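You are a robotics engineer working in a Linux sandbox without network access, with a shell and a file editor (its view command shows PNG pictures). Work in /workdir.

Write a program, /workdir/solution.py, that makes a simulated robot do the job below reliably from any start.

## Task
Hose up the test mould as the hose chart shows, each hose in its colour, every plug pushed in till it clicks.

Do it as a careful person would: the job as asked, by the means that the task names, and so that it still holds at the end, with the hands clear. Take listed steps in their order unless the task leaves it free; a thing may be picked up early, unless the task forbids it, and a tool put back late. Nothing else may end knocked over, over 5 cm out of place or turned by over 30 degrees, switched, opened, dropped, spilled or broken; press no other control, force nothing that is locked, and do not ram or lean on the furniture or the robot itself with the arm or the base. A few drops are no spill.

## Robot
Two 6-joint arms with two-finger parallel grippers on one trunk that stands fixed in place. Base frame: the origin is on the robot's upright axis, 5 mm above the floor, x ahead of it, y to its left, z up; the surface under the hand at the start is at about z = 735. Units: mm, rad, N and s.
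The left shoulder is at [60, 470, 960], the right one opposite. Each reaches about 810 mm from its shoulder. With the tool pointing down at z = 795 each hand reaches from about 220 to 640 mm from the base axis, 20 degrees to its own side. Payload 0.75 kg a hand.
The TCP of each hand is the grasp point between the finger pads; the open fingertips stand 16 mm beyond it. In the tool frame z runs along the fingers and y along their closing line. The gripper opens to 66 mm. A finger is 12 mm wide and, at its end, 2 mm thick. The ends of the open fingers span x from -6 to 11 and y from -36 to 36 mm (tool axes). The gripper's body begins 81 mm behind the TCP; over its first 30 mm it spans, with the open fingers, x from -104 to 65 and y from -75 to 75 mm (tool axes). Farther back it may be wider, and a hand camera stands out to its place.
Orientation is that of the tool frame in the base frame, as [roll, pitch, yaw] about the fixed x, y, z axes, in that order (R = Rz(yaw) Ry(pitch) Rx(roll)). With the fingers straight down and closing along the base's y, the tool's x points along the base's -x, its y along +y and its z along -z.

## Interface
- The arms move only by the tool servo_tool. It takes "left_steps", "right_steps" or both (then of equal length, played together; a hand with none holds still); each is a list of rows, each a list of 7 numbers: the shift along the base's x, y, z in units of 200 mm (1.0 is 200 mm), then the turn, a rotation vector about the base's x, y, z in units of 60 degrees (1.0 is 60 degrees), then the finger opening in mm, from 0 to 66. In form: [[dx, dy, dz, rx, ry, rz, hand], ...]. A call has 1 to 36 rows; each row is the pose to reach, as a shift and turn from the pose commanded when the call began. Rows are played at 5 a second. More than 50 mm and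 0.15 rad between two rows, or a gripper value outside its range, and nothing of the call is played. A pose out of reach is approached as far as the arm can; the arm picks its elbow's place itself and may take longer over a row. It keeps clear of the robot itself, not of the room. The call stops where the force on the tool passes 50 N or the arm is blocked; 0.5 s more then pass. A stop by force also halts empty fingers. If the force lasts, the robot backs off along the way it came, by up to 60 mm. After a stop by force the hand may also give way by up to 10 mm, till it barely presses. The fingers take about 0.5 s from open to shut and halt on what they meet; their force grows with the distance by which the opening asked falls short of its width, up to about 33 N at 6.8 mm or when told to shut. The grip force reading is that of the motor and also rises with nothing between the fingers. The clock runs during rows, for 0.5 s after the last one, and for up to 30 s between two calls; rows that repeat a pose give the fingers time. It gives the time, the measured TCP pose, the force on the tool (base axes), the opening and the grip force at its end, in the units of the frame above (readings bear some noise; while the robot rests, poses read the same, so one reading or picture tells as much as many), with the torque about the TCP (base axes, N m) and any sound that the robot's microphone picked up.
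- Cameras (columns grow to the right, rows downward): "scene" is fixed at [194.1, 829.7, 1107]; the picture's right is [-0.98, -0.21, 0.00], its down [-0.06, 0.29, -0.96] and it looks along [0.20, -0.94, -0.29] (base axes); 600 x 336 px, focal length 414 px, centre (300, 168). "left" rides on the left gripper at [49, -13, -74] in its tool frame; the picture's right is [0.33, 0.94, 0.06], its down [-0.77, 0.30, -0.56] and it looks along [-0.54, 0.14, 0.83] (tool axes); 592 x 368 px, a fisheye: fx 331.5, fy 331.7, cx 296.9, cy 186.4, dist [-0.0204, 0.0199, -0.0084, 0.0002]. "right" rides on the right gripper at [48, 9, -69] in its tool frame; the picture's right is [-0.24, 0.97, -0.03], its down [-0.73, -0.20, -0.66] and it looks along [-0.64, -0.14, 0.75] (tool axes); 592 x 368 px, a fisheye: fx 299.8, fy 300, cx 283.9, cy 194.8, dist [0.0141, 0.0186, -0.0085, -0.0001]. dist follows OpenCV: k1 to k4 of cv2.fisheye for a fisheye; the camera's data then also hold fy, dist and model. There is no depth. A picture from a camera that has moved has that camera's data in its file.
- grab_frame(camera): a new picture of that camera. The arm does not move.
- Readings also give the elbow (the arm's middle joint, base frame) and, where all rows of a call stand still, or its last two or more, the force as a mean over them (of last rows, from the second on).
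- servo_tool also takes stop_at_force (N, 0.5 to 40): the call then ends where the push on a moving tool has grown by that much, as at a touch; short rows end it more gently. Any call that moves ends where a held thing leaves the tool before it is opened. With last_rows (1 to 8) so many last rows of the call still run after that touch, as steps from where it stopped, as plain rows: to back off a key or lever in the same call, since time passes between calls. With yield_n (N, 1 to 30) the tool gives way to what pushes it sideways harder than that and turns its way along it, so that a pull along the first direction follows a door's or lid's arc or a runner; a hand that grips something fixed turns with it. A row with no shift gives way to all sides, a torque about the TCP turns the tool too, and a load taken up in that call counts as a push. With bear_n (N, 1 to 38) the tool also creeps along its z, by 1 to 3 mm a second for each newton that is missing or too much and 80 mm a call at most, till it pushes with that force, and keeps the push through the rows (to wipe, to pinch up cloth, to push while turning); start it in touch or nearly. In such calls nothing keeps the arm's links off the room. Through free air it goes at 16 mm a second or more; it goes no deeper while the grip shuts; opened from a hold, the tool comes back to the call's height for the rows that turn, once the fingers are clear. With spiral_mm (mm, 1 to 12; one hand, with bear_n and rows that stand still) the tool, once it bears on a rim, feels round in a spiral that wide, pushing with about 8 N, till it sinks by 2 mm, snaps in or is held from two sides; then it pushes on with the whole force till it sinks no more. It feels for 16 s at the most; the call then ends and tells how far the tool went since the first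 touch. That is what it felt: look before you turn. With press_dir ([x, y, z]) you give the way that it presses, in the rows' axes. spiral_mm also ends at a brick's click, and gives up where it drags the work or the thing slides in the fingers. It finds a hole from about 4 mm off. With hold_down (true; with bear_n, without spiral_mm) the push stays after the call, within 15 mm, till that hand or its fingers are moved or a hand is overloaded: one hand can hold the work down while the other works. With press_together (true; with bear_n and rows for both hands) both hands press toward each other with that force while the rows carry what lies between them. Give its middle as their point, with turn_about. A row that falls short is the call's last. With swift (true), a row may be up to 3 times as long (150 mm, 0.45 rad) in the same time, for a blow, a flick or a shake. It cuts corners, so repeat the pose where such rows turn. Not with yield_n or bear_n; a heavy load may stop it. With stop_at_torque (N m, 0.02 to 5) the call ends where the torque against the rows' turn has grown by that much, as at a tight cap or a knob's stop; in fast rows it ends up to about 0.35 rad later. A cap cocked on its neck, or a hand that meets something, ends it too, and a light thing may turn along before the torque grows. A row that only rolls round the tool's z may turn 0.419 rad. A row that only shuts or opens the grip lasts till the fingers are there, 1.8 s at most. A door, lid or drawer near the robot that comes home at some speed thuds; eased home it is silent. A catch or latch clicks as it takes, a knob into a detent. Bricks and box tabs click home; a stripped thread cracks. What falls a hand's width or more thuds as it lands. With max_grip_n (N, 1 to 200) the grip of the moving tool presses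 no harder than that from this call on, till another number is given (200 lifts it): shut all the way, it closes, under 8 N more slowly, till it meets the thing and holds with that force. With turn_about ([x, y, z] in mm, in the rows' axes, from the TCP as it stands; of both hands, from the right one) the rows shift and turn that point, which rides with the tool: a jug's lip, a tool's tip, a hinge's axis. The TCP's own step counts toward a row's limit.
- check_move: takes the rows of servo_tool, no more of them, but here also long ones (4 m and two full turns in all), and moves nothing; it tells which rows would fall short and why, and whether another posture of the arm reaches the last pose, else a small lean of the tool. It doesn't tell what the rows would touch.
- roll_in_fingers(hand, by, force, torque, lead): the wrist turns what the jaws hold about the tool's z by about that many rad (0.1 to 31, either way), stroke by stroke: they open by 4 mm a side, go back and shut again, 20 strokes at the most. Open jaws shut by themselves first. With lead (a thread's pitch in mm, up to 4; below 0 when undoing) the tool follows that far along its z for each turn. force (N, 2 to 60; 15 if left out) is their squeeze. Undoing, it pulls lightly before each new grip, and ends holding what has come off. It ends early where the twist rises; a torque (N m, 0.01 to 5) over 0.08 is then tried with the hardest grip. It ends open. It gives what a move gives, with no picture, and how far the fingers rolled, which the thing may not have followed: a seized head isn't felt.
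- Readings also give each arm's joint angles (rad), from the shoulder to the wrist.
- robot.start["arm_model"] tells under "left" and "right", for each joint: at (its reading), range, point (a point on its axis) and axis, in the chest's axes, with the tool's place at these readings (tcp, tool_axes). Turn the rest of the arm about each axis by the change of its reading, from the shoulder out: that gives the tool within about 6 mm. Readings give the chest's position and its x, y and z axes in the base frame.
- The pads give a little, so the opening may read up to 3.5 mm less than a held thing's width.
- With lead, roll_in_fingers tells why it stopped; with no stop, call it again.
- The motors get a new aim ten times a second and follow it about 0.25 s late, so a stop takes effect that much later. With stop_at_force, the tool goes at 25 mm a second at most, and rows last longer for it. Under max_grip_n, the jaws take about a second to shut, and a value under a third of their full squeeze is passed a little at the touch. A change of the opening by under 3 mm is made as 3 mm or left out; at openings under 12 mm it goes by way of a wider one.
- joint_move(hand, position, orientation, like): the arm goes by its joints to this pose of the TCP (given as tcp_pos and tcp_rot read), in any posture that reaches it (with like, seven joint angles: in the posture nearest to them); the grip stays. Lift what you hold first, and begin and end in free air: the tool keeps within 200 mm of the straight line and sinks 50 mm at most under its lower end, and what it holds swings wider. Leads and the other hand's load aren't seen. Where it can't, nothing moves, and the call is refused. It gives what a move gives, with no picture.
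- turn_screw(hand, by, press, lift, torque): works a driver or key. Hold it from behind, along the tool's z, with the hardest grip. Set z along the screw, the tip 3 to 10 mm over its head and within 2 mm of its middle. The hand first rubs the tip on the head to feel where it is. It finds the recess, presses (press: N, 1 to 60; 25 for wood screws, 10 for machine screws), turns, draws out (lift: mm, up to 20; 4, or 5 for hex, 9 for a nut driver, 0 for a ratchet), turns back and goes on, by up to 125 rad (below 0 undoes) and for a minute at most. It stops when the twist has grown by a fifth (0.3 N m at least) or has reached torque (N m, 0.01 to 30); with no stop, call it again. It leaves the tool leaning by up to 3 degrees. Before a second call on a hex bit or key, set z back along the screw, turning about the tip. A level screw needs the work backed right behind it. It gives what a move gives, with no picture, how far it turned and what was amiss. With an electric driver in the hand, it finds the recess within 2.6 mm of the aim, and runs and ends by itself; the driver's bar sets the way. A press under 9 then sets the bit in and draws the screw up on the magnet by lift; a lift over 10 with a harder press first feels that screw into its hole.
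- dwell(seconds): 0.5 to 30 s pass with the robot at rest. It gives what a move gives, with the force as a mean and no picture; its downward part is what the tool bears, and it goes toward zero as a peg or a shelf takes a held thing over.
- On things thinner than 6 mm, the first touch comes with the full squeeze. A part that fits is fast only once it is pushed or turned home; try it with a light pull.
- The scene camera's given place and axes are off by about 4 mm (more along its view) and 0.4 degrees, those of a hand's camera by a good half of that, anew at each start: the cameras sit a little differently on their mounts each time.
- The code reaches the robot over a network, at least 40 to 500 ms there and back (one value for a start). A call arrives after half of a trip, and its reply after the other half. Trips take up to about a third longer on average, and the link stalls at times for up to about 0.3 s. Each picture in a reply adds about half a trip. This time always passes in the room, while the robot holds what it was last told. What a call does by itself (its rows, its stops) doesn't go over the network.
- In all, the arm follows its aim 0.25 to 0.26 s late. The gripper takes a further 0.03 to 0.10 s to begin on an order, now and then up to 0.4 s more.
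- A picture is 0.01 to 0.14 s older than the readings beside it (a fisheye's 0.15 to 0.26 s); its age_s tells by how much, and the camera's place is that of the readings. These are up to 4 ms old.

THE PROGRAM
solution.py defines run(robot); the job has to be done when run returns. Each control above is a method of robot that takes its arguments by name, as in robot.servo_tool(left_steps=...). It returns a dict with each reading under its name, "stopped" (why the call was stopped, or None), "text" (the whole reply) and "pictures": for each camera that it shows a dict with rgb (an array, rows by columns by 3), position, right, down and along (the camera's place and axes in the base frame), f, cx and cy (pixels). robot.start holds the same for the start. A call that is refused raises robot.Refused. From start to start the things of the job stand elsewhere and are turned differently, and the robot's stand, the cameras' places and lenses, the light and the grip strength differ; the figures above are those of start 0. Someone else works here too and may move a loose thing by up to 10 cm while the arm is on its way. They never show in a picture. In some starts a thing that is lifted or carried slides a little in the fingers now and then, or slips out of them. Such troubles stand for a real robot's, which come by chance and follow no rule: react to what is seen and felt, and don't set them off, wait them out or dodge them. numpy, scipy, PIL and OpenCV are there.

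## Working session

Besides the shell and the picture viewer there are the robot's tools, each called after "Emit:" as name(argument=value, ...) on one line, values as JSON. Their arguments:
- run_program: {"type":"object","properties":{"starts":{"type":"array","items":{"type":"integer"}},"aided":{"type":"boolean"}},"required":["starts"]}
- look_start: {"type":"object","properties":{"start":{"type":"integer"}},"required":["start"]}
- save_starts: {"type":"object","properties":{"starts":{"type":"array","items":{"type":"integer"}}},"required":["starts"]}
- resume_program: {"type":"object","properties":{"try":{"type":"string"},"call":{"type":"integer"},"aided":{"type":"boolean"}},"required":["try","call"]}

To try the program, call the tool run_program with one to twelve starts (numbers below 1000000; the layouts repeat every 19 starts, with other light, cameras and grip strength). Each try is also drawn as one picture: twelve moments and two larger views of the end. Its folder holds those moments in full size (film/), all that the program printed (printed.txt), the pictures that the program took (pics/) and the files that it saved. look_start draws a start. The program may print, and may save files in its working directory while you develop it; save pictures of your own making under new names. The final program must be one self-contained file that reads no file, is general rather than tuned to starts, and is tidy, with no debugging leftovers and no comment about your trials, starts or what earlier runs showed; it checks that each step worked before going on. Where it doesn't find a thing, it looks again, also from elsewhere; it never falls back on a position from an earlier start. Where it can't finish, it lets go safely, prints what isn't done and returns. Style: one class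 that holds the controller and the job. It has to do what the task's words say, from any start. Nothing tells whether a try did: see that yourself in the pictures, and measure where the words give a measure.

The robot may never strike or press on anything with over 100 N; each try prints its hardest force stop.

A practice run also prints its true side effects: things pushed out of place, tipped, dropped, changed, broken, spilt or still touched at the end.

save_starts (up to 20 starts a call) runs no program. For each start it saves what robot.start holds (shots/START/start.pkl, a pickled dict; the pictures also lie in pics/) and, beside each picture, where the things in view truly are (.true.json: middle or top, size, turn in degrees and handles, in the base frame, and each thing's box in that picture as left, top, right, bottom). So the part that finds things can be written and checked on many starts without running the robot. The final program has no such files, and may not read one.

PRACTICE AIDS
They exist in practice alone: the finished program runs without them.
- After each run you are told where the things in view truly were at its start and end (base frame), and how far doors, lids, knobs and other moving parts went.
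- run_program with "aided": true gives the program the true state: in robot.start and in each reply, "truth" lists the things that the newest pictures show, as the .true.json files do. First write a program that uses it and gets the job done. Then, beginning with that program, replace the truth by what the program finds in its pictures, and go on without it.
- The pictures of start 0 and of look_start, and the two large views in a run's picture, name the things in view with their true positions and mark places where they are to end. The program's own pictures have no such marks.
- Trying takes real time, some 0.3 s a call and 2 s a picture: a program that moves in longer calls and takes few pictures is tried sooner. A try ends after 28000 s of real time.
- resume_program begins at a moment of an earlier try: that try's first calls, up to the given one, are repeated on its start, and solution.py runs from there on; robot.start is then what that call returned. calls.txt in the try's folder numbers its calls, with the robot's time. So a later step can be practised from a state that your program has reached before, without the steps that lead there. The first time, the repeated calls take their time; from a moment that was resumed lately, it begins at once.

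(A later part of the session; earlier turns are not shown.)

```bash
cd /workdir && cat src/40_calib.py src/50_row.py src/55_bench.py src/90_job.py
```

```text
    # ---------------------------------------------------------------- calibration

    def learn_fingers(self, hand, views):
        """Mask the open fingers: they stay dark and grey wherever the camera looks."""
        chroma = np.percentile([np.ptp(cv2.blur(v["rgb"], (3, 3)), axis=2) for v in views], 80, axis=0)
        free = cv2.medianBlur((chroma > 22).astype(np.uint8), 7)
        self.free[hand] = cv2.erode(free, np.ones((7, 7), np.uint8))

    def learn_seat(self, hand, views):
        """Tell from the corners of the open fingertips how far the camera sits off its stated place."""
        view = views[0]
        green = np.percentile([v["rgb"] @ [-0.5, 1, 0] for v in views], 85, axis=0).astype(np.float32)
        (pos, axes), place = self.pose_at(hand, view["joints"]), self.camera(view)[0]
        x, y = np.mgrid[-8:26:0.1, 20:48:0.1]
        rays, corners = [], []
        for side in (-1, 1):
            grid = pos + np.dstack([x, side * y, np.full_like(x, FINGER_CORNER[2])]) @ axes.T
            seen = self.sample(view, green, grid)
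            corner = np.argmax(np.where(seen < np.percentile(seen, [10, 70]) @ [0.65, 0.35], x - 0.6 * y, -99))
            rays.append(unit(grid.reshape(-1, 3)[corner] - place))
            corners.append(pos + axes @ (FINGER_CORNER * [1, side, 1]) - place)
        fit = least_squares(lambda shift: (unit(corners - axes @ shift) - rays).ravel(), np.zeros(3))
        self.note('seat', hand, fit.x, np.abs(fit.fun).max())  #D
        if np.abs(fit.fun).max() < 0.006:
            self.seat[hand] += fit.x

    def find_features(self, view):
        if "rays" not in view:
            mask = cv2.erode(self.free[view["hand"]], np.ones((7, 7), np.uint8))
            grey = cv2.cvtColor(view["rgb"], cv2.COLOR_RGB2GRAY)
            spots, looks = cv2.SIFT_create(600, contrastThreshold=0.015).detectAndCompute(grey, mask)
            looks = np.zeros((0, 128), np.float32) if looks is None else looks
            view["rays"] = self.local_rays(view, np.reshape([s.pt for s in spots], (-1, 2)) - 0.25)
            view["looks"] = unit(np.sqrt(looks))

    def match(self, a, b, gate):
        """Camera rays of the features that look alike in two views and meet within the gate."""
        (place_a, axes_a), (place_b, axes_b) = self.camera(a), self.camera(b)
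        base = np.linalg.norm(place_b - place_a)
        if min(len(a["rays"]), len(b["rays"])) < 8 or base < 30:
            return np.zeros((0, 2, 3))
        rays_a, rays_b, across = a["rays"] @ axes_a.T, b["rays"] @ axes_b.T, unit(place_b - place_a)
        angle_a, angle_b = np.arccos(rays_a @ across)[:, None], np.arccos(rays_b @ across)
        meet = np.abs(unit(np.cross(across, rays_a)) @ rays_b.T) < gate
        meet &= (angle_b - angle_a > -gate) & (angle_b - angle_a < 1.3)
        apart = np.where(meet, np.sqrt(np.maximum(2 - 2 * a["looks"] @ b["looks"].T, 0)), 0.6)
        nearest, k = np.partition(apart, 1, axis=1), apart.argmin(1)
        sure = (nearest[:, 0] < 0.75 * nearest[:, 1]) & (apart.argmin(0)[k] == np.arange(len(k)))
        return np.stack([a["rays"][sure], b["rays"][k[sure]]], 1)

    def calibrate(self, views):
        """Fit the arms' errors and each view's wrist play so that the rays to shared features meet.

        Gives the number of features that bear out each view."""
        for view in views:
            self.find_features(view)
        joints = np.array([view.setdefault("read", view["joints"]) for view in views])
        is_left = np.array([view["hand"] == "left" for view in views])
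        pairs = list(itertools.combinations(range(len(views)), 2))
        spread = np.r_[ERROR_SPREAD, ERROR_SPREAD, np.full(3 * len(views), WRIST_PLAY)]

        def unpack(x):
            left, right, play = np.split(x * spread, [15, 30])
            return dict(left=left, right=right), joints + np.pad(play.reshape(-1, 3), ((0, 0), (3, 0)))

        def misses(x):
            errors, played = unpack(x)
            left, right = (self.camera_at(h, played, errors[h]) for h in HANDS)
            place = np.where(is_left[:, None], left[0], right[0])[owners]
            rays = apply(np.where(is_left[:, None, None], left[1], right[1])[owners], local)
            normals = np.cross((place[:, 1] - place[:, 0])[:, None], rays)
            return (normals[:, 0] * rays[:, 1]).sum(1) / np.sqrt((normals ** 2).sum((1, 2))) / RAY_NOISE

        x = np.r_[self.errors["left"], self.errors["right"], np.zeros(3 * len(views))] / spread
        for gate in (0.15, 0.06, 0.02):
            found = [self.match(views[m], views[n], gate) for m, n in pairs]
            local, owners = np.concatenate(found), np.repeat(pairs, [len(f) for f in found], axis=0)
            for tolerance in np.maximum(np.geomspace(0.6, 0.06, 10) * gate / RAY_NOISE, 1.0):
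                miss = misses(x)
                trust = 1 / (1 + (miss / tolerance) ** 2)
                slope = np.array([trust * (misses(x + dx) - miss) / 1e-3 for dx in 1e-3 * np.eye(len(x))])
                x -= np.linalg.solve(slope @ slope.T + tolerance ** 2 * np.eye(len(x)),
                                     slope @ (trust * miss) + tolerance ** 2 * x)
            self.errors, played = unpack(x)
            for view, q in zip(views, played):
                view["joints"] = q
        self.cal = dict(sd=np.sqrt(np.diag(np.linalg.inv(slope @ slope.T + np.eye(len(x))))) * spread, miss=np.abs(misses(x)), owners=owners, left=is_left[owners])  #D
        return np.bincount(owners[np.abs(misses(x)) < 1].ravel(), minlength=len(views))

    # ---------------------------------------------------------------- colours

    def learn_table_colour(self, hand, views):
        x, y = np.mgrid[200:460:10.0, -500:500:10.0]
        grid = np.dstack([x, y, np.full_like(x, self.table)])
        seen = [self.sample(v, v["rgb"], grid)[self.sample(v, self.free[hand], grid) > 0] for v in views]
        self.ground[hand] = np.median(unit(np.vstack(seen) + 1.0), axis=0)

    def colours(self, view):
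        """How blue, how yellow or brassy, and how red each pixel is, from 0 to 1."""
        if "colours" not in view:
            rgb = cv2.GaussianBlur(view["rgb"].astype(np.float32), (0, 0), 0.6) + 6
            hue, vivid, _ = cv2.split(cv2.cvtColor(rgb / np.float32(self.ground[view["hand"]]), cv2.COLOR_RGB2HSV))
            vivid *= 1 + ramp(rgb[..., 2], 235, 258)
            vivid = ramp(vivid, 0.14, 0.5) * ramp(np.ptp(rgb, axis=2) / rgb.max(2), 0.1, 0.3)
            view["hue"] = hue = (hue + 60) % 360 - 60
            red = ramp(hue, -30, -18) * ramp(hue, 14, 8) * ramp(rgb[..., 0] / rgb[..., 1], 1.0, 1.5)
            shares = [ramp(hue, 195, 210) * ramp(hue, 285, 265), ramp(hue, 8, 14) * ramp(hue, 75, 55), red]
            view["colours"] = np.dstack(shares) * vivid[..., None]
        return view["colours"]

    def colour_map(self, views, grid, unseen=0.0, favour=4):
        """The views' colours at an even, level grid of points, the sharpest view counting most."""
        coarse = cv2.resize(grid, None, fx=0.2, fy=0.2)
        total, weights = 1e-4 * unseen, 1e-4
        for view in views:
            sight = self.camera(view)[0] - coarse
            sharp = 300 * sight[..., 2] / (sight ** 2).sum(-1)
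            pixels, weight = (cv2.resize(np.float32(a), grid.shape[1::-1]) for a in (self.project(view, coarse), sharp ** favour))
            weight = (weight * cv2.remap(self.unhidden(view), pixels, None, cv2.INTER_NEAREST))[..., None]
            total = total + weight * cv2.remap(self.colours(view), pixels, None, cv2.INTER_LINEAR)
            weights = weights + weight
        return total / weights

    # ---------------------------------------------------------------- sockets

    def find_blocks(self, views):
        """Rough middle and heading of the row of sockets, from the blue and the red block."""
        x, y = np.mgrid[380:800:5.0, -620:620:5.0]
        grid = np.dstack([x, y, np.full_like(x, self.table + SOCKET_HEIGHT)])
        filled = cv2.blur(self.colour_map(views, grid), (19, 13))
        best, found = 0.8, None
        for a, b in itertools.product(peaks(filled[..., 0], 21, 0.3), peaks(filled[..., 2], 21, 0.3)):
            span = grid[a] - grid[b]
            heading, score = np.arctan2(-span[0], span[1]), filled[a][0] + filled[b][2]
            if 380 < np.linalg.norm(span) < 640 and abs(heading) < 0.5 and score > best:
                best, found = score, ((grid[a] + grid[b]) / 2 - 50 * level(heading), heading)
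        return found

    def bore_likeness(self, view, grid, step):
        """How much the view looks like a bore with its pale rim at each point of an upright grid."""
        reach = int(8 / step)
        radius = step * np.hypot(*np.mgrid[-reach:reach + 1, -reach:reach + 1])
        bore = np.interp(radius, [3.3, 4.5, 5.7], [0, 1, 0.55]).astype(np.float32)
        pixels = self.project(view, grid).astype(np.float32)
        grey = cv2.remap(np.log(view["rgb"] @ np.float32([0.6, 0.2, 0.2]) + 20), pixels, None, cv2.INTER_LINEAR)
        free = cv2.remap(self.past_fingers(view), pixels, None, cv2.INTER_NEAREST)
        return np.pad(cv2.matchTemplate(grey, bore, cv2.TM_CCOEFF_NORMED), reach), cv2.erode(free, np.ones((reach, reach)))

    def find_sockets(self, views, middle, heading):
        """Fit the row of ten sockets to the bores that the views agree on; tells whether all are there."""
        ahead, left = level(heading), level(heading + np.pi / 2)
        steps = np.array([1.5 * ahead, UP, left])
        corner = middle - 54 * ahead - 40 * UP - 380 * left
        grid = corner + np.moveaxis(np.indices((73, 81, 761)), 0, -1) @ steps
        votes, weights = 0, 0.4
        for view in views:
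            sight = grid[36, 40] - self.camera(view)[0]
            weight = np.clip(250 * (sight @ ahead) / (sight ** 2).sum(1), 0, 1.2) ** 2
            if weight.max() > 0.25:
                likeness, free = self.bore_likeness(view, np.vstack(grid), 1.0)
                votes, weights = votes + likeness * free * weight, weights + free * weight
        votes = np.reshape(votes / weights, grid.shape[:3])

        def row(x):
            offsets = np.cumsum([x[5] / 2, x[5], x[5], x[6], x[7]])
            along = level(x[3] / 300 + np.pi / 2) + UP * x[4] / 300
            return x[:3] + np.outer(np.r_[offsets[::-1], -offsets], along)

        def support(x):
            return ndimage.map_coordinates(votes, np.linalg.solve(steps.T, (row(x) - corner).T), order=1)

        guesses = []
        for a, b in itertools.permutations([grid[p] for p in peaks(votes, (21, 15, 15), 0.2)[:30]], 2):
            span = np.linalg.norm(a - b)
            for m, n in itertools.combinations(range(6), 2):
                if n - m >= 3 and 42 < (a - b) @ left / (n - m) < 62:
                    centre = a + (b - a) * (2.5 - m) / (n - m)
                    lean = 300 * np.array([np.arctan2(b[0] - a[0], a[1] - b[1]), (a[2] - b[2]) / span])
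                    guesses.append(np.r_[centre, lean, span / (n - m)])
        guesses.sort(key=lambda x: -support(np.r_[x, 0, 0])[2:8].sum())
        fits = []
        for guess in guesses[:4]:
            x = max((np.r_[guess, gap, pitch] for gap in range(75, 125) for pitch in range(46, 70)),
                    key=lambda x: support(x).sum())
            fits.append(minimize(lambda x: -support(x).sum(), x, method="Nelder-Mead",
                                 options=dict(initial_simplex=x + np.eye(9, 8))))
        if not fits:
            return False
        x = min(fits, key=lambda fit: fit.fun).x
        self.note('row', x, support(x))  #D
        if np.sort(support(x))[1] < 0.2 or support(x).mean() < 0.3:
            return False
        self.sockets, self.heading = dict(zip(SOCKETS, row(x))), x[3] / 300
        self.scale = x[5] / SOCKET_PITCH
        self.table = x[2] - SOCKET_HEIGHT * self.scale
        self.votes = [grid[p] for p in peaks(votes, (21, 15, 15), 0.2)[:30]]  #D
        return True

    def row_frame(self):
        """The middle of the row of sockets, and as columns the ways into them, to their left and up."""
        return (self.sockets["3"] + self.sockets["4"]) / 2, turn(self.heading * UP)

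    def before_row(self, points):
        return (self.sockets["3"] - points) @ level(self.heading)

    def solids(self):
        """Lowest and highest corners, in the row's frame, of the mould, the blocks and the sockets."""
        middle, axes = self.row_frame()
        at = {name: (place - middle) @ axes for name, place in self.sockets.items()}
        boxes = [np.array(MOULD_BOX) * self.scale]
        boxes += [(at[a] + at[b]) / 2 + np.array(BLOCK_BOX) * self.scale for a, b in ("AB", "CD")]
        boxes += [at[name] + np.array(PLUGGED_BOX if name in self.filled else SOCKET_BOX) * self.scale for name in SOCKETS]
        return np.array(boxes)

    def clearance(self, points):
        """The distance from points to the nearest solid."""
        middle, axes = self.row_frame()
        local = (points - middle) @ axes
        return np.min([np.maximum(low - local, local - high).max(-1) for low, high in self.solids()], axis=0)

    def blank(self, view, mask, corners):
        """Blank a box, given by its eight corners, in a mask of the view."""
        for face in ((0, 1, 3, 2), (4, 5, 7, 6), (1, 3, 7, 5), (0, 1, 5, 4), (2, 3, 7, 6)):
            edges = np.linspace(corners[list(face)], corners[np.roll(face, -1)], 12, axis=1)
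            cv2.fillPoly(mask, [self.project(view, np.vstack(edges)).round().astype(np.int32)], 0)

    def past_fingers(self, view):
        """The pixels in which no finger is seen."""
        if view["opening"] > 60:
            return self.free[view["hand"]]
        pos, axes = self.pose_at(view["hand"], view["joints"])
        mask = np.ones(view["rgb"].shape[:2], np.uint8)
        for side in (-1, 1):
            corners = [[x, side * (view["opening"] / 2 + y), z] for z, back, front, thick in FINGER_SHAPE
                       for x in (back, front) for y in (0.15 * thick - 0.5, 1.5 * thick + 1)]
            self.blank(view, mask, pos + corners @ axes.T)
        return mask

    def unhidden(self, view):
        """The pixels in which neither a finger nor a solid is seen."""
        if not self.sockets:
            return self.past_fingers(view)
        if "unhidden" not in view:
            middle, axes = self.row_frame()
            view["unhidden"] = self.past_fingers(view).copy()
            for box in self.solids():
                self.blank(view, view["unhidden"], middle + list(itertools.product(*box.T)) @ axes.T)
        return view["unhidden"]


    # ---------------------------------------------------------------- the job

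    def station(self, hand, y, heading, ahead=0, outward=0):
        target = np.array([370 + ahead, SIDE[hand] * (y + outward), self.table])
        return self.viewpoint(hand, target, 370, *np.radians([SIDE[hand] * heading, -25]))[0]

    def withdraw(self, hand):
        self.move(hand, self.station(hand, *STATIONS[-1]), opening=66)

    def survey(self, first, attempt):
        """Pictures of the whole table from above, from other places at each attempt; both hands end out of the way."""
        views = []
        for hand in sorted(HANDS, key=lambda hand: hand != first):
            for station in STATIONS:
                self.move(hand, self.station(hand, *station, *SURVEY_SHIFTS[attempt % len(SURVEY_SHIFTS)]), opening=66, rest=5)
                views.append(self.look(hand))
        return views

    def view_row(self, hand, middle, heading):
        """Close pictures of this hand's half of the row of sockets, and of the table before it."""
        side, left = SIDE[hand], level(heading + np.pi / 2)
        views = [self.look_at(hand, middle + side * along * left, distance, *np.radians([side * swing, pitch, side * roll]) + [heading, 0, 0])
                 for along, distance, swing, pitch, roll in ROW_VIEWS]
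        views += [self.look_at(hand, np.array([400, side * y, self.table]), 260, *np.radians([-20 * side, -15])) for y in (380, 190, 0)]
        self.withdraw(hand)
        return views

    def find_row(self, attempt):
        """Calibrate the arms and find the sockets; tells whether that worked."""
        for hand in HANDS:
            self.withdraw(hand)
        views = self.survey("left", attempt)
        for hand in HANDS:
            own = [view for view in views if view["hand"] == hand]
            self.learn_fingers(hand, own)
            self.learn_table_colour(hand, own)
        row = self.find_blocks(views)
        if not row:
            return False
        for hand in HANDS:
            views += self.view_row(hand, *row)
            own = [view for view in views if view["hand"] == hand]
            self.learn_fingers(hand, own)
            self.learn_seat(hand, own)
        counts = self.calibrate(views)
        self.note('cal', counts)  #D
        return np.median(counts) > 20 and self.find_sockets(views, *self.find_blocks(views) or row)

    def hose_up(self):
        """Look the table over and put one plug in, again and again, till all are in or nothing helps."""
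        hand, setbacks = "left", 0
        for _ in range(MOST_ROUNDS):
            self.keep()  #D
            views = self.survey(hand, setbacks)
            if not self.find_hoses(views):
                self.note('AGAIN')  #D
                self.find_hoses(views + self.survey(hand, setbacks + 1))
            if len(self.filled) == len(SOCKETS) or setbacks > MOST_SETBACKS:
                return
            step, setbacks = self.plan(), setbacks + 1
            if not step:
                continue
            hand = step.hand
            self.failures[step.socket] += 1
            tries = self.failures[step.socket]
            if step.strain > 10 or tries % 3 == 0 or (tries == 1 and self.is_penned(step, step.plug.place)):
                hand = self.drag(step)
            elif self.connect(step):
                self.filled.add(step.socket)
                self.failures[step.socket] = setbacks = 0

    def run(self):
        try:
            if any(self.find_row(attempt) for attempt in range(len(SURVEY_SHIFTS))):
                self.hose_up()
            else:
                print("The sockets weren't found.")
        except self.robot.Refused as refusal:
            print("The robot refused a move:", refusal)
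        for hand in HANDS:
            if self.opening[hand] < 30:
                self.let_go(hand)
            self.withdraw(hand)
        for link, colour in CHART.items():
            if not self.filled >= set(link):
                print(f"Not done: the {colour} hose from {link[0]} to {link[1]}.")
        self.note('END', ''.join(sorted(self.filled)))  #D
```

```bash
cd /workdir && cat src/60_plugs.py src/65_hoses.py src/70_plan.py
```

```text
    # ---------------------------------------------------------------- plugs

    def spot_plugs(self, colour, shares, grid):
        """What may be plugs of a colour in a map of the table with a point for each mm."""
        headings = np.radians(np.arange(-180, 180, 8))
        spots = 2 * np.argwhere(cv2.GaussianBlur(shares[..., colour], (0, 0), 4.5 * self.scale)[::2, ::2] > 0.64)

        def cover(share, alongs, offs):
            local = self.scale * np.add.outer(alongs, 1j * np.outer([-1, 1], offs)).ravel()
            at = (spots @ [1, 1j])[:, None, None] + np.outer(np.exp(1j * headings), local)
            return ndimage.map_coordinates(shares[..., share], [at.real, at.imag], order=0, mode="nearest").mean(-1)

        sleeve = cover(colour, [-7, 0, 8], [4.5, 6.5]) * cover(colour, [-17, -24], [1]) * (1 - 0.5 * cover(colour, [-17], [8]))
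        brass = np.sqrt((cover(YELLOW, [16], [1.5, 6]) + 0.1) * (cover(YELLOW, [25, 30], [1]) + 0.1)) / 1.1
        score = sleeve * brass * (1 - 0.4 * cover(YELLOW, [30], [9])) * (1 - 0.6 * (colour == YELLOW) * cover(YELLOW, [41], [1, 4]))
        best, heading = np.zeros((2, *grid.shape[:2]))
        best[tuple(spots.T)], heading[tuple(spots.T)] = score.max(1), headings[score.argmax(1)]
        return [Plug(colour, grid[p], heading[p], score=best[p]) for p in peaks(best, 15, 0.25)]

    def match_outline(self, view, colour, places, ways, gap):
        """How clearly the view shows the edges of a plug of this colour, for each place and way it points."""
        if "tones" not in view:
            tones = np.sqrt(cv2.GaussianBlur(view["rgb"].astype(np.float32), (0, 0), 0.8))
            view["tones"] = np.dstack([tones, self.colours(view)]).astype(np.float32)
        sight = self.camera(view)[0] - places
        across = unit(np.cross(sight, ways))
        frames = np.stack([ways, across, np.cross(ways, across)], 1)
        gap = max(gap, 1.15 * np.linalg.norm(sight[0]) / view["f"])
        inside, outside = (self.sample(view, view["tones"], places[:, None] + (self.scale * OUTLINE[:, :3] + g * OUTLINE[:, 3:6]) @ frames)
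                           for g in (-gap, gap))
        fitting = np.where(OUTLINE[:, 6], 0.5 + 0.5 * inside[..., 3 + YELLOW], inside[..., 3 + colour])
        return np.mean(fitting * np.tanh(np.linalg.norm((inside - outside)[..., :3], axis=-1) / 5), axis=1)

    def fit_plug(self, plug, views, spread, frame=BASE, size=1200):
        """The pose near the plug's that best fits the views, found by breeding the best of many guesses."""
        pos, axes = frame
        dice = np.random.default_rng(0)
        guesses = dice.normal(size=(4 * size, 5)) * spread
        for gap in np.geomspace(1.5, 0.35, 9):
            places, ways = plug.place + guesses[:, :3], direction(*(guesses[:, 3:] / LEVER + [plug.heading, plug.tilt]).T)
            scores = np.mean([self.match_outline(v, plug.colour, pos + places @ axes.T, ways @ axes.T, gap) for v in views], axis=0)
            best = guesses[np.argsort(0.002 * ((guesses / spread) ** 2).sum(1) - scores)[:size // 30]]
            a, b, c = dice.choice(best, (3, size))
            guesses = a + 0.6 * (b - c) + 0.1 * gap * dice.normal(size=(size, 5))
        return replace(plug.nudged(best.mean(0)), score=scores.max())

    def shown(self, view, plug):
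        """How sharply the view shows the whole plug."""
        sight = self.camera(view)[0] - plug.place
        line = plug.place + np.outer(np.linspace(-14, 36, 12), plug.axis)
        free = self.sample(view, self.past_fingers(view), line[None]).mean()
        return free ** 2 * np.linalg.norm(np.cross(sight, plug.axis)) / (sight @ sight)

    def sharpest(self, views, plug):
        sharpness = np.array([self.shown(view, plug) for view in views])
        return [views[n] for n in np.argsort(-sharpness)[:3] if sharpness[n] >= 0.5 * sharpness.max()]

    def occupied(self, socket, views):
        """How much of its hose's colour is seen where the sleeve of a plug in this socket would be."""
        plug = self.seated(socket)
        sleeve = plug.place + np.array([(-9, -4, 0), (-9, 4, 0), (-3, -4, 0), (-3, 4, 0)]) @ self.row_frame()[1].T
        return np.mean([self.sample(view, self.colours(view), sleeve[None])[..., plug.colour] for view in self.sharpest(views, plug)])

    def place_plug(self, spot, view, views):
        """Fit a plug that is spotted in one view to the sharpest ones, at whatever height it is."""
        sight = self.camera(view)[0] - spot.place
        heights = np.arange(0, 48, 3)
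        places = spot.place + np.outer(heights, sight / sight[2])
        views = self.sharpest(views, spot)
        scores = np.mean([self.match_outline(v, spot.colour, places, np.tile(spot.axis, (len(places), 1)), 3) for v in views], axis=0)
        plug = self.fit_plug(replace(spot, place=places[np.argmax(scores - 0.003 * heights)]), views, (2, 2, 3, 2, 1), size=300)
        return replace(plug, score=0.6 * spot.score + plug.score)

    def find_plugs(self, views, colours):
        """What may be loose plugs of these colours, the clearest first. Each view is searched: others may be blocked."""
        x, y = np.mgrid[AREA[0][0]:AREA[1][0], AREA[0][1]:AREA[1][1]]
        grid = np.dstack([x, y, np.full_like(x, self.table + PLUG_RADIUS + 1)])
        blend, spots, plugs = self.colour_map(views, grid), [], []
        for view in views:
            strip = abs(y[0] - self.camera(view)[0][1]) < 220
            shares = self.colour_map([view], grid[:, strip], blend[:, strip])
            spots += [(spot, view) for colour in colours for spot in self.spot_plugs(colour, shares, grid[:, strip])]
        for spot, view in sorted(spots, key=lambda pair: -pair[0].score):
            if sum(plug.colour == spot.colour for plug in plugs) < 12 and not any(map(spot.overlaps, plugs)):
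                plugs.append(self.place_plug(spot, view, views))
        for socket in set(SOCKETS) - self.filled:
            if self.occupied(socket, views) > 0.8:
                stuck = replace(self.seated(socket), socket="").moved(-6 * level(self.heading), np.eye(3))
                stuck = self.fit_plug(stuck, self.sharpest(views, stuck), (4, 2, 2, 1, 2), size=300)
                plugs.append(replace(stuck, score=2.5 * stuck.score))
        plugs.sort(key=lambda plug: -plug.score)
        return [plug for n, plug in enumerate(plugs) if not any(map(plug.overlaps, plugs[:n]))]

    # ---------------------------------------------------------------- hoses

    def map_hoses(self, views):
        """How much each colour looks like the middle of a hose, in a stack of layers over the table."""
        x, y = np.mgrid[AREA[0][0]:AREA[1][0]:CELL[0], AREA[0][1]:AREA[1][1]:CELL[1]]
        layers = []
        for z in self.table + LOWEST_LAYER + CELL[2] * np.arange(12):
            shares = self.colour_map(views, np.dstack([x, y, np.full_like(x, z)]), favour=2)
            layers.append(cv2.GaussianBlur(shares, (0, 0), 1.3) * ramp(cv2.GaussianBlur(shares, (0, 0), 7), 0.95, 0.7))
        self.hose_map = np.moveaxis(layers, (3, 0), (0, 3))

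    def hose_at(self, points):
        """The three colours' shares at points."""
        at = np.moveaxis((points - [*AREA[0], self.table + LOWEST_LAYER]) / CELL, -1, 0)
        return np.stack([ndimage.map_coordinates(layers, at, order=1, mode="nearest") for layers in self.hose_map], -1)

    def fade(self, hose):
        """Weaken a hose in the map, so that others may cross it but aren't traced along it."""
        cells = ((hose.course[:, :2] - AREA[0]) / CELL[:2]).round().astype(np.int32)
        weight = cv2.polylines(np.ones(self.hose_map.shape[1:3], np.float32), [cells[:, ::-1].copy()], False, 0.5, 6)
        self.hose_map[hose.ends[0].colour] *= weight[..., None]

    def trace(self, plug, ends):
        """Follow the hose from a plug by a beam search: the likeliest hose to each end, and last to an unseen end."""
        bends, rises = (a.ravel() for a in np.meshgrid([0, 0.06, -0.06, 0.13, -0.13, 0.25, -0.25, 0.45, -0.45], [0, 2, -2]))
        courses = (plug.place - 14 * plug.axis)[None, None]
        headings, costs = np.array([plug.heading + np.pi]), np.zeros(1)
        hoses, unseen = [Hose((plug, end), courses[0], np.inf) for end in ends], None
        for length in np.arange(5, 1.12 * HOSE_LENGTH, 5):
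            headings = headings[:, None] + bends
            places = courses[:, -1:] + np.sqrt(25 - rises ** 2)[:, None] * level(headings) + np.outer(rises, UP)
            shares, height = self.hose_at(places), places[..., 2] - self.table - HOSE_RADIUS
            seen = np.maximum(shares[..., plug.colour], 0.6 * shares.max(-1))
            costs = costs[:, None] + (1 - seen) ** 2 + 5 * bends ** 2 + 0.02 * abs(rises) + 0.0005 * abs(height) + (height < -9)
            order = np.argsort(costs, axis=None)
            coarse = 2.0 ** np.digitize(costs - costs.min(), [0.6, 1.5])       # so that weaker branches stay in the beam
            cells = ((np.dstack([places / [3, 3, 8], headings / 0.12]) / coarse[..., None]).round() @ [1e1, 1e4, 1e7, 1e10] + coarse).flat[order]
            keep = np.unravel_index(order[np.sort(np.unique(cells, return_index=True)[1])[:700]], costs.shape)
            courses = np.concatenate([courses[keep[0]], places[keep][:, None]], 1)
            headings, costs = headings[keep], costs[keep]
            if length < HOSE_LENGTH:
                end = Plug(plug.colour, courses[0, -1] + 17 * level(headings[0]) + 3 * UP, headings[0], score=-0.3)
                unseen = Hose((plug, end), courses[0], costs[0])
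            for hose, end in zip(hoses, ends if length > 0.8 * HOSE_LENGTH else []):
                gap = np.linalg.norm(courses[:, -1] - end.place + 17 * end.axis, axis=1)
                total = costs + (gap / 6) ** 2 + 5 * wrap(headings - end.heading) ** 2 + ((length - HOSE_LENGTH) / 10) ** 2
                if total.min() < hose.cost:
                    hose.course, hose.cost = courses[total.argmin()], total.min()
        return hoses + [unseen]

    def seated(self, socket):
        colour = next(COLOURS.index(name) for link, name in CHART.items() if socket in link)
        place = self.sockets[socket] - NUT_END * self.scale * level(self.heading)
        return Plug(colour, place, self.heading, score=1.0, socket=socket)

    def pair_up(self, plugs, count):
        """The likeliest hoses, count at the most, that join plugs of one colour, and whether they are beyond doubt."""
        worst, joins = WORST_HOSE * (2 if count == 1 else 1), []
        for plug in plugs[:2 * count + 1]:
            for hose in self.trace(plug, [other for other in plugs if other is not plug and not (plug.socket and other.socket)]):
                hose.cost += 8 * sum(1 - min(end.score, 1) for end in hose.ends)
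                joins += [hose] * int(hose.cost < worst)

        def total(hoses):
            shared = sum(np.sum(cKDTree(a.course[:, :2]).query(b.course[:, :2])[0] < 3) + 1e3 * len(set(a.ends) & set(b.ends))
                         for a, b in itertools.combinations(hoses, 2))
            unclaimed = sum(bool(plug.socket) for plug in plugs) - sum(len(hose.sockets) for hose in hoses)
            return sum(hose.cost - worst for hose in hoses) + 0.2 * shared + 1e3 * (len(hoses) + unclaimed > count)

        choices = sorted((c for n in range(count + 1) for c in itertools.combinations(joins, n)), key=total)
        pairings = [{frozenset(end for end in hose.ends if end.score > 0.7) for hose in choice} for choice in choices]
        lead = next((total(choice) for choice, pairs in zip(choices, pairings) if pairs != pairings[0]), np.inf) - total(choices[0])
        self.note('pairs', 'margin', round(lead, 1), [(round(h.cost, 1), *[(e.socket, e.place.round(), round(np.degrees(e.heading)), round(e.score, 2)) for e in h.ends]) for h in choices[0]])  #D
        return choices[0], lead > 2.5 and sum(map(len, pairings[0])) == 2 * count

    def find_hoses(self, views):
        """Find the hoses, plugged in or not; tells whether all of them were clearly seen from plug to plug."""
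        self.filled = {socket for socket in self.filled if self.occupied(socket, views) > 0.25}
        self.map_hoses(views)
        open_links = Counter(COLOURS.index(name) for link, name in CHART.items() if not self.filled >= set(link))
        done = [link for link in CHART if self.filled >= set(link)]
        plugs = [self.seated(socket) for socket in sorted(self.filled.difference(*done))] + self.find_plugs(views, open_links)
        self.hoses = [self.trace(self.seated(a), [self.seated(b)])[0] for a, b in done]
        self.note('done', [(link, round(h.cost, 1)) for link, h in zip(done, self.hoses)], {s: round(float(self.occupied(s, views)), 2) for s in SOCKETS})  #D
        for hose, link in zip(self.hoses, done):
            if hose.cost > 2 * WORST_HOSE:
                hose.course = self.final_course(link)
            self.fade(hose)
        found = [self.pair_up([plug for plug in plugs if plug.colour == colour], count) for colour, count in open_links.items()]
        self.hoses += [hose for hoses, _ in found for hose in hoses]
        return all(sure for _, sure in found)
    # ---------------------------------------------------------------- planning

    def hand_clearance(self, pos, axes, opening):
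        """The least distance between the solids and the gripper at a pose."""
        points = [[x, side * (opening / 2 + y), z] for side in (-1, 1) for z, back, front, thick in np.linspace(*FINGER_SHAPE, 9)
                  for x in (back, front) for y in (0, thick / 2, thick)]
        points += [[x, y, -81] for x in (-104, -20, 65) for y in (-75, 0, 75)]
        return self.clearance(pos[..., None, :] + np.array(points) @ np.swapaxes(axes, -1, -2)).min(-1)

    def strain(self, hand, pos, axes, opening):
        """Near zero for an easy pose, 10 or more for one that can't be taken."""
        room = self.room(hand, pos, axes)
        return 1.5 * ramp(room, 0.3, 0.05) + 20 * ramp(room, 0.05, -0.03) + 20 * ramp(self.hand_clearance(pos, axes, opening), 5, -1)

    def insertion(self, hand, socket, tip, pitch):
        """The least strained pose that has the tip, given in the tool frame, at the socket's face."""
        rolls = np.radians(np.arange(-50, 51, 5))
        axes = tool_axes(np.full_like(rolls, self.heading), np.full_like(rolls, pitch), rolls)
        pos = self.sockets[socket] - axes @ tip
        strain = np.maximum(self.strain(hand, pos + 14 * level(self.heading), axes, 26),
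                            self.strain(hand, pos - 30 * level(self.heading) + 30 * UP, axes, 26)) + 2.5 * rolls ** 2
        best = strain.argmin()
        return pos[best], axes[best], strain[best]

    def grasp_strain(self, hand, plug, pitch):
        axes = tool_axes(plug.heading, pitch)
        pos = plug.place - axes @ HOLD
        return self.strain(hand, pos + np.outer([0, 25, 50], self.way_out(axes)), np.array(3 * [axes]), 28).max()

    @staticmethod
    def way_out(axes):
        return unit(UP - axes[:, 2])

    def obstacles(self, hose, place):
        """The points of all hoses but for this hose's own piece round a place."""
        own = hose.points
        far = abs(np.arange(len(own)) - np.linalg.norm(own - place, axis=1).argmin()) > 15
        return np.vstack([own[far]] + [other.points for other in self.hoses if other is not hose])

    def hindrance(self, places, points):
        """How much hoses through these points are in the way of the fingers at each place, from 0 to 2."""
        apart = np.linalg.norm(places[:, None, :2] - points[:, :2], axis=-1)
        high = ramp(points[:, 2] - self.table, 12, 35)
        return ((1 + high * ramp(self.before_row(points), 90, 45)) * ramp(apart, 26 + 28 * high, 10)).max(1, initial=0)

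    def is_raised(self, points):
        return np.median(points[:, 2]) > self.table + 20

    def entangles(self, place, socket, points):
        """Would a plug from this place be taken from under a hose's bow and over its side, winding the two together?"""
        x, y, _ = (points - place).T
        way = np.linspace(place, self.sockets[socket] - 70 * level(self.heading), 40)
        return abs(wrap(np.diff(np.arctan2(y, x))).sum()) > np.pi and cKDTree(points[:, :2]).query(way[:, :2])[0].min() < 8

    def trouble(self, place, socket, points):
        """How much a hose through these points is in the way of taking a plug from a place to its socket."""
        return self.hindrance(place[None], points)[0] + self.entangles(place, socket, points) * (2.2 if self.is_raised(points) else 0.6)

    def gaps(self, plug, radius, points):
        """How far from the axis the right and the left finger can come down between the hoses round about."""
        along, left, up = ((points - plug.place) @ turn(plug.heading * UP)).T
        beside = left[(abs(along + 2) < 12) & (up < 12) & (abs(left) > radius + 2)]
        edges = np.array([np.min(side * beside, where=side * beside > 0, initial=np.inf) for side in (-1, 1)])
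        return np.clip((edges - HOSE_RADIUS + radius - 2) / 2, radius + 1.5, radius + 7)

    def sidestep(self, plug, axes, points):
        """The shifts along and across a plug at which fingers and plug pass the hoses overhead without catching one."""
        way, frame = self.way_out(axes), turn(plug.heading * UP)
        shifts = np.array(list(itertools.product(range(-60, 21, 5), range(-45, 46, 5), [0])))
        over = points[points[:, 2] > plug.place[2] + 6] - plug.place
        along, left, _ = np.moveaxis((over - np.outer(over[:, 2] / way[2], way)) @ frame - shifts[:, None], -1, 0)
        off_fingers, off_nipple = np.maximum(abs(along + 2) - 8, abs(left) - 17), np.maximum(abs(along - 17) - 17, abs(left) - 7)
        caught = ramp(np.minimum(off_fingers, off_nipple), HOSE_RADIUS + 7, 0).max(-1, initial=0)
        places = plug.place + shifts @ frame.T + np.outer([20, 35, 55], way)[:, None]
        clear = np.minimum(self.hand_clearance(places - axes @ HOLD, axes, 30), self.clearance(places + NIPPLE_END * plug.axis) - 4)
        cost = np.linalg.norm(shifts, axis=1) / 40 + 3 * caught + 5 * ramp(clear.min(0), 6, 0)
        return (frame * shifts[cost.argmin()]).T[:2]

    def is_penned(self, step, place):
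        return any(self.entangles(place, step.socket, hose.points) for hose in self.hoses if len(hose.sockets) == 2)

    def unhandiness(self, step, spots):
        """How ill spots on the table suit the plug of a step."""
        best = self.sockets[step.socket] - 90 * level(self.heading)
        return (3 * self.hindrance(spots, self.obstacles(step.hose, step.plug.place)) + [4 * self.is_penned(step, spot) for spot in spots]
                + 4 * ramp(self.before_row(spots), 70, 10) + np.linalg.norm((spots - best)[:, :2], axis=1) / 80)

    def free_spot(self, step, held):
        """The tool pose that lays the held plug down handy for its socket."""
        back, left, swing = np.array(list(itertools.product((70, 90, 110, 130), range(-80, 81, 20), (-0.5, 0, 0.5)))).T
        spots = self.sockets[step.socket] + np.column_stack([-back, left, 0 * left]) @ self.row_frame()[1].T
        spots[:, 2] = self.table + PLUG_RADIUS
        axes = tool_axes(self.heading + swing, np.clip(held.tilt, 0, 0.8))
        pos = spots - axes @ HOLD
        cost = self.strain(step.hand, pos, axes, 30) + self.unhandiness(step, spots)
        best = np.argmin(cost + abs(swing))
        return pos[best], axes[best]

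    def hose_hold(self, step):
        """The hand, the piece of hose (as a plug) and the pitch by which a plug is best dragged."""
        course = step.hose.course[::1 if step.plug is step.hose.ends[0] else -1]
        choices = []
        for n, flip, hand, pitch in itertools.product(range(3, 28, 3), (0, np.pi), HANDS, (0.0, 0.4)):
            x, y, _ = course[n - 2] - course[n + 2]
            hold = replace(step.plug, place=np.r_[course[n, :2], self.table + PLUG_RADIUS], heading=np.arctan2(y, x) + flip, tilt=0.0)
            crowd = self.hindrance(hold.place[None], self.obstacles(step.hose, course[n]))[0]
            choices.append((self.grasp_strain(hand, hold, pitch) + 4 * crowd + n / 10 + pitch, hand, hold, pitch))
        return min(choices, key=lambda choice: choice[0])[1:]

    def best_drag(self, step, hand, pos, axes):
        """The shift along the table, of the tool at this pose, that leaves the plug most handy."""
        shifts = np.vstack([length * level(np.radians(np.arange(0, 360, 20))) for length in (35, 60, 90, 120)])
        points = self.obstacles(step.hose, step.plug.place)
        raised = points[points[:, 2] > self.table + 15]
        cost = self.unhandiness(step, step.plug.place + shifts) + self.strain(hand, pos + shifts, axes, 30)
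        cost += self.hindrance(pos + shifts / 2, raised) + self.hindrance(pos + shifts, raised) + 3 * ramp(shifts @ step.plug.axis, -15, 30)
        return shifts[cost.argmin()]

    # ---------------------------------------------------------------- the order of work

    def step_for(self, hose, plug, socket):
        """The least strained way to put a plug into a socket."""
        choices = []
        for hand, pitch in itertools.product(HANDS, np.radians(np.arange(5, 46, 5))):
            tip = HOLD + (NIPPLE_END * self.scale + 2) * np.array([-np.cos(pitch), 0, np.sin(pitch)])
            strain = self.grasp_strain(hand, plug, pitch) + self.insertion(hand, socket, tip, pitch)[2] + 6 * (pitch - 0.3) ** 2
            choices.append(Step(hose, plug, socket, hand, pitch, strain))
        return min(choices, key=lambda step: step.strain)

    def final_course(self, link):
        """The bow in which a hose will stand out from its two sockets."""
        a, b = (self.sockets[socket] for socket in link)
        t = np.linspace(0, 1, 100)[:, None]
        depth = np.sqrt(HOSE_LENGTH ** 2 - (a - b) @ (a - b)) * 2 * t * (1 - t)
        return a + (b - a) * t ** 2 * (3 - 2 * t) - (32 + depth) * level(self.heading) - 0.1 * depth * UP

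    def slide(self, plug, first, second):
        """How the stiff hose slides a loose plug, bound for the second socket, as its other end goes into the first.

        Gives the last part of that way, and how far the plug is pushed (below zero: pulled)."""
        side = unit(self.sockets[second] - self.sockets[first])
        offset = (plug.place - self.sockets[first]) @ side
        offsets = np.linspace(np.clip(offset, 25, 260), np.clip(offset, *REST_SPAN), 12)
        way = self.sockets[first] + np.outer(offsets, side) - np.outer(np.interp(offsets, REST_SPAN, [50, 100]), level(self.heading))
        return way, offsets[-1] - offset

    def openings(self, hose, link, shapes):
        """The steps with which a hose can be begun for a link, each with its cost and what each other hose adds to that."""
        swept = np.cross(hose.course[:-1] - hose.course[0], hose.course[1:] - hose.course[0])[:, 2].sum()
        sockets = link if swept > 0 else link[::-1]                  # so that the bow is not turned over
        if any(end.socket not in ("", socket) for end, socket in zip(hose.ends, sockets)):
            sockets = sockets[::-1]
        for (plug, other), (first, second) in ((hose.ends, sockets), (hose.ends[::-1], sockets[::-1])):
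            if plug.socket:
                continue
            step = self.step_for(hose, plug, first)
            cost = 2 * ramp(step.strain, 3, 10) + ramp(plug.score, 0.8, 0)
            added = {key: self.trouble(plug.place, first, points) for key, points in shapes.items()}
            if not other.socket:
                way, pushed = self.slide(other, first, second)
                cost += 0.8 * ramp(pushed, 40, 200) + abs(pushed) / 1000
                for key, points in shapes.items():
                    snag = self.hindrance(way, points).max() * (1 if self.is_raised(points) else 0.3)
                    added[key] += self.trouble(way[-1], second, points) + snag * np.interp(pushed, [-80, -20, 20, 80], [0.5, 0, 0, 1.2])
            yield step, cost, added

    def plan(self):
        """The first step of that order of the hoses in which they are least in one another's way, or None."""
        todo = [hose for hose in self.hoses if len(hose.sockets) < 2]
        links = [[link for link, name in CHART.items() if name == COLOURS[hose.ends[0].colour] and self.filled & set(link) == hose.sockets]
                 for hose in todo]
        shapes = {**{hose: hose.points for hose in self.hoses}, **{link: self.final_course(link) for link in CHART}}
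        ways = {(hose, link): list(self.openings(hose, link, shapes)) for hose, own in zip(todo, links) for link in own}
        ranks, begun = {}, {hose.ends[0].colour for hose in todo if hose.sockets}
        for chosen in (chosen for chosen in itertools.product(*links) if len(set(chosen)) == len(chosen) > 0):
            for order in itertools.permutations(zip(todo, chosen)):
                present, costs = set(self.hoses), []
                for hose, link in order:
                    present.remove(hose)
                    costs.append({step: cost + sum(added[key] for key in present) for step, cost, added in ways[hose, link]})
                    present.add(link)
                rest = 0.9 * sum(min(later.values()) for later in costs[1:])
                for step, cost in costs[0].items():
                    fresh = 0 if step.hose.sockets else 0.9 + (step.plug.colour in begun)
                    rank = cost + rest + fresh + 0.4 * self.failures[step.socket]
                    ranks[step] = min(rank, ranks.get(step, np.inf))
        self.note('plan', [(s.socket, s.hand[0], round(np.degrees(s.pitch)), round(s.strain, 1), round(ranks[s], 2)) for s in sorted(ranks, key=ranks.get)])  #D
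        return min(ranks, key=ranks.get, default=None)
```

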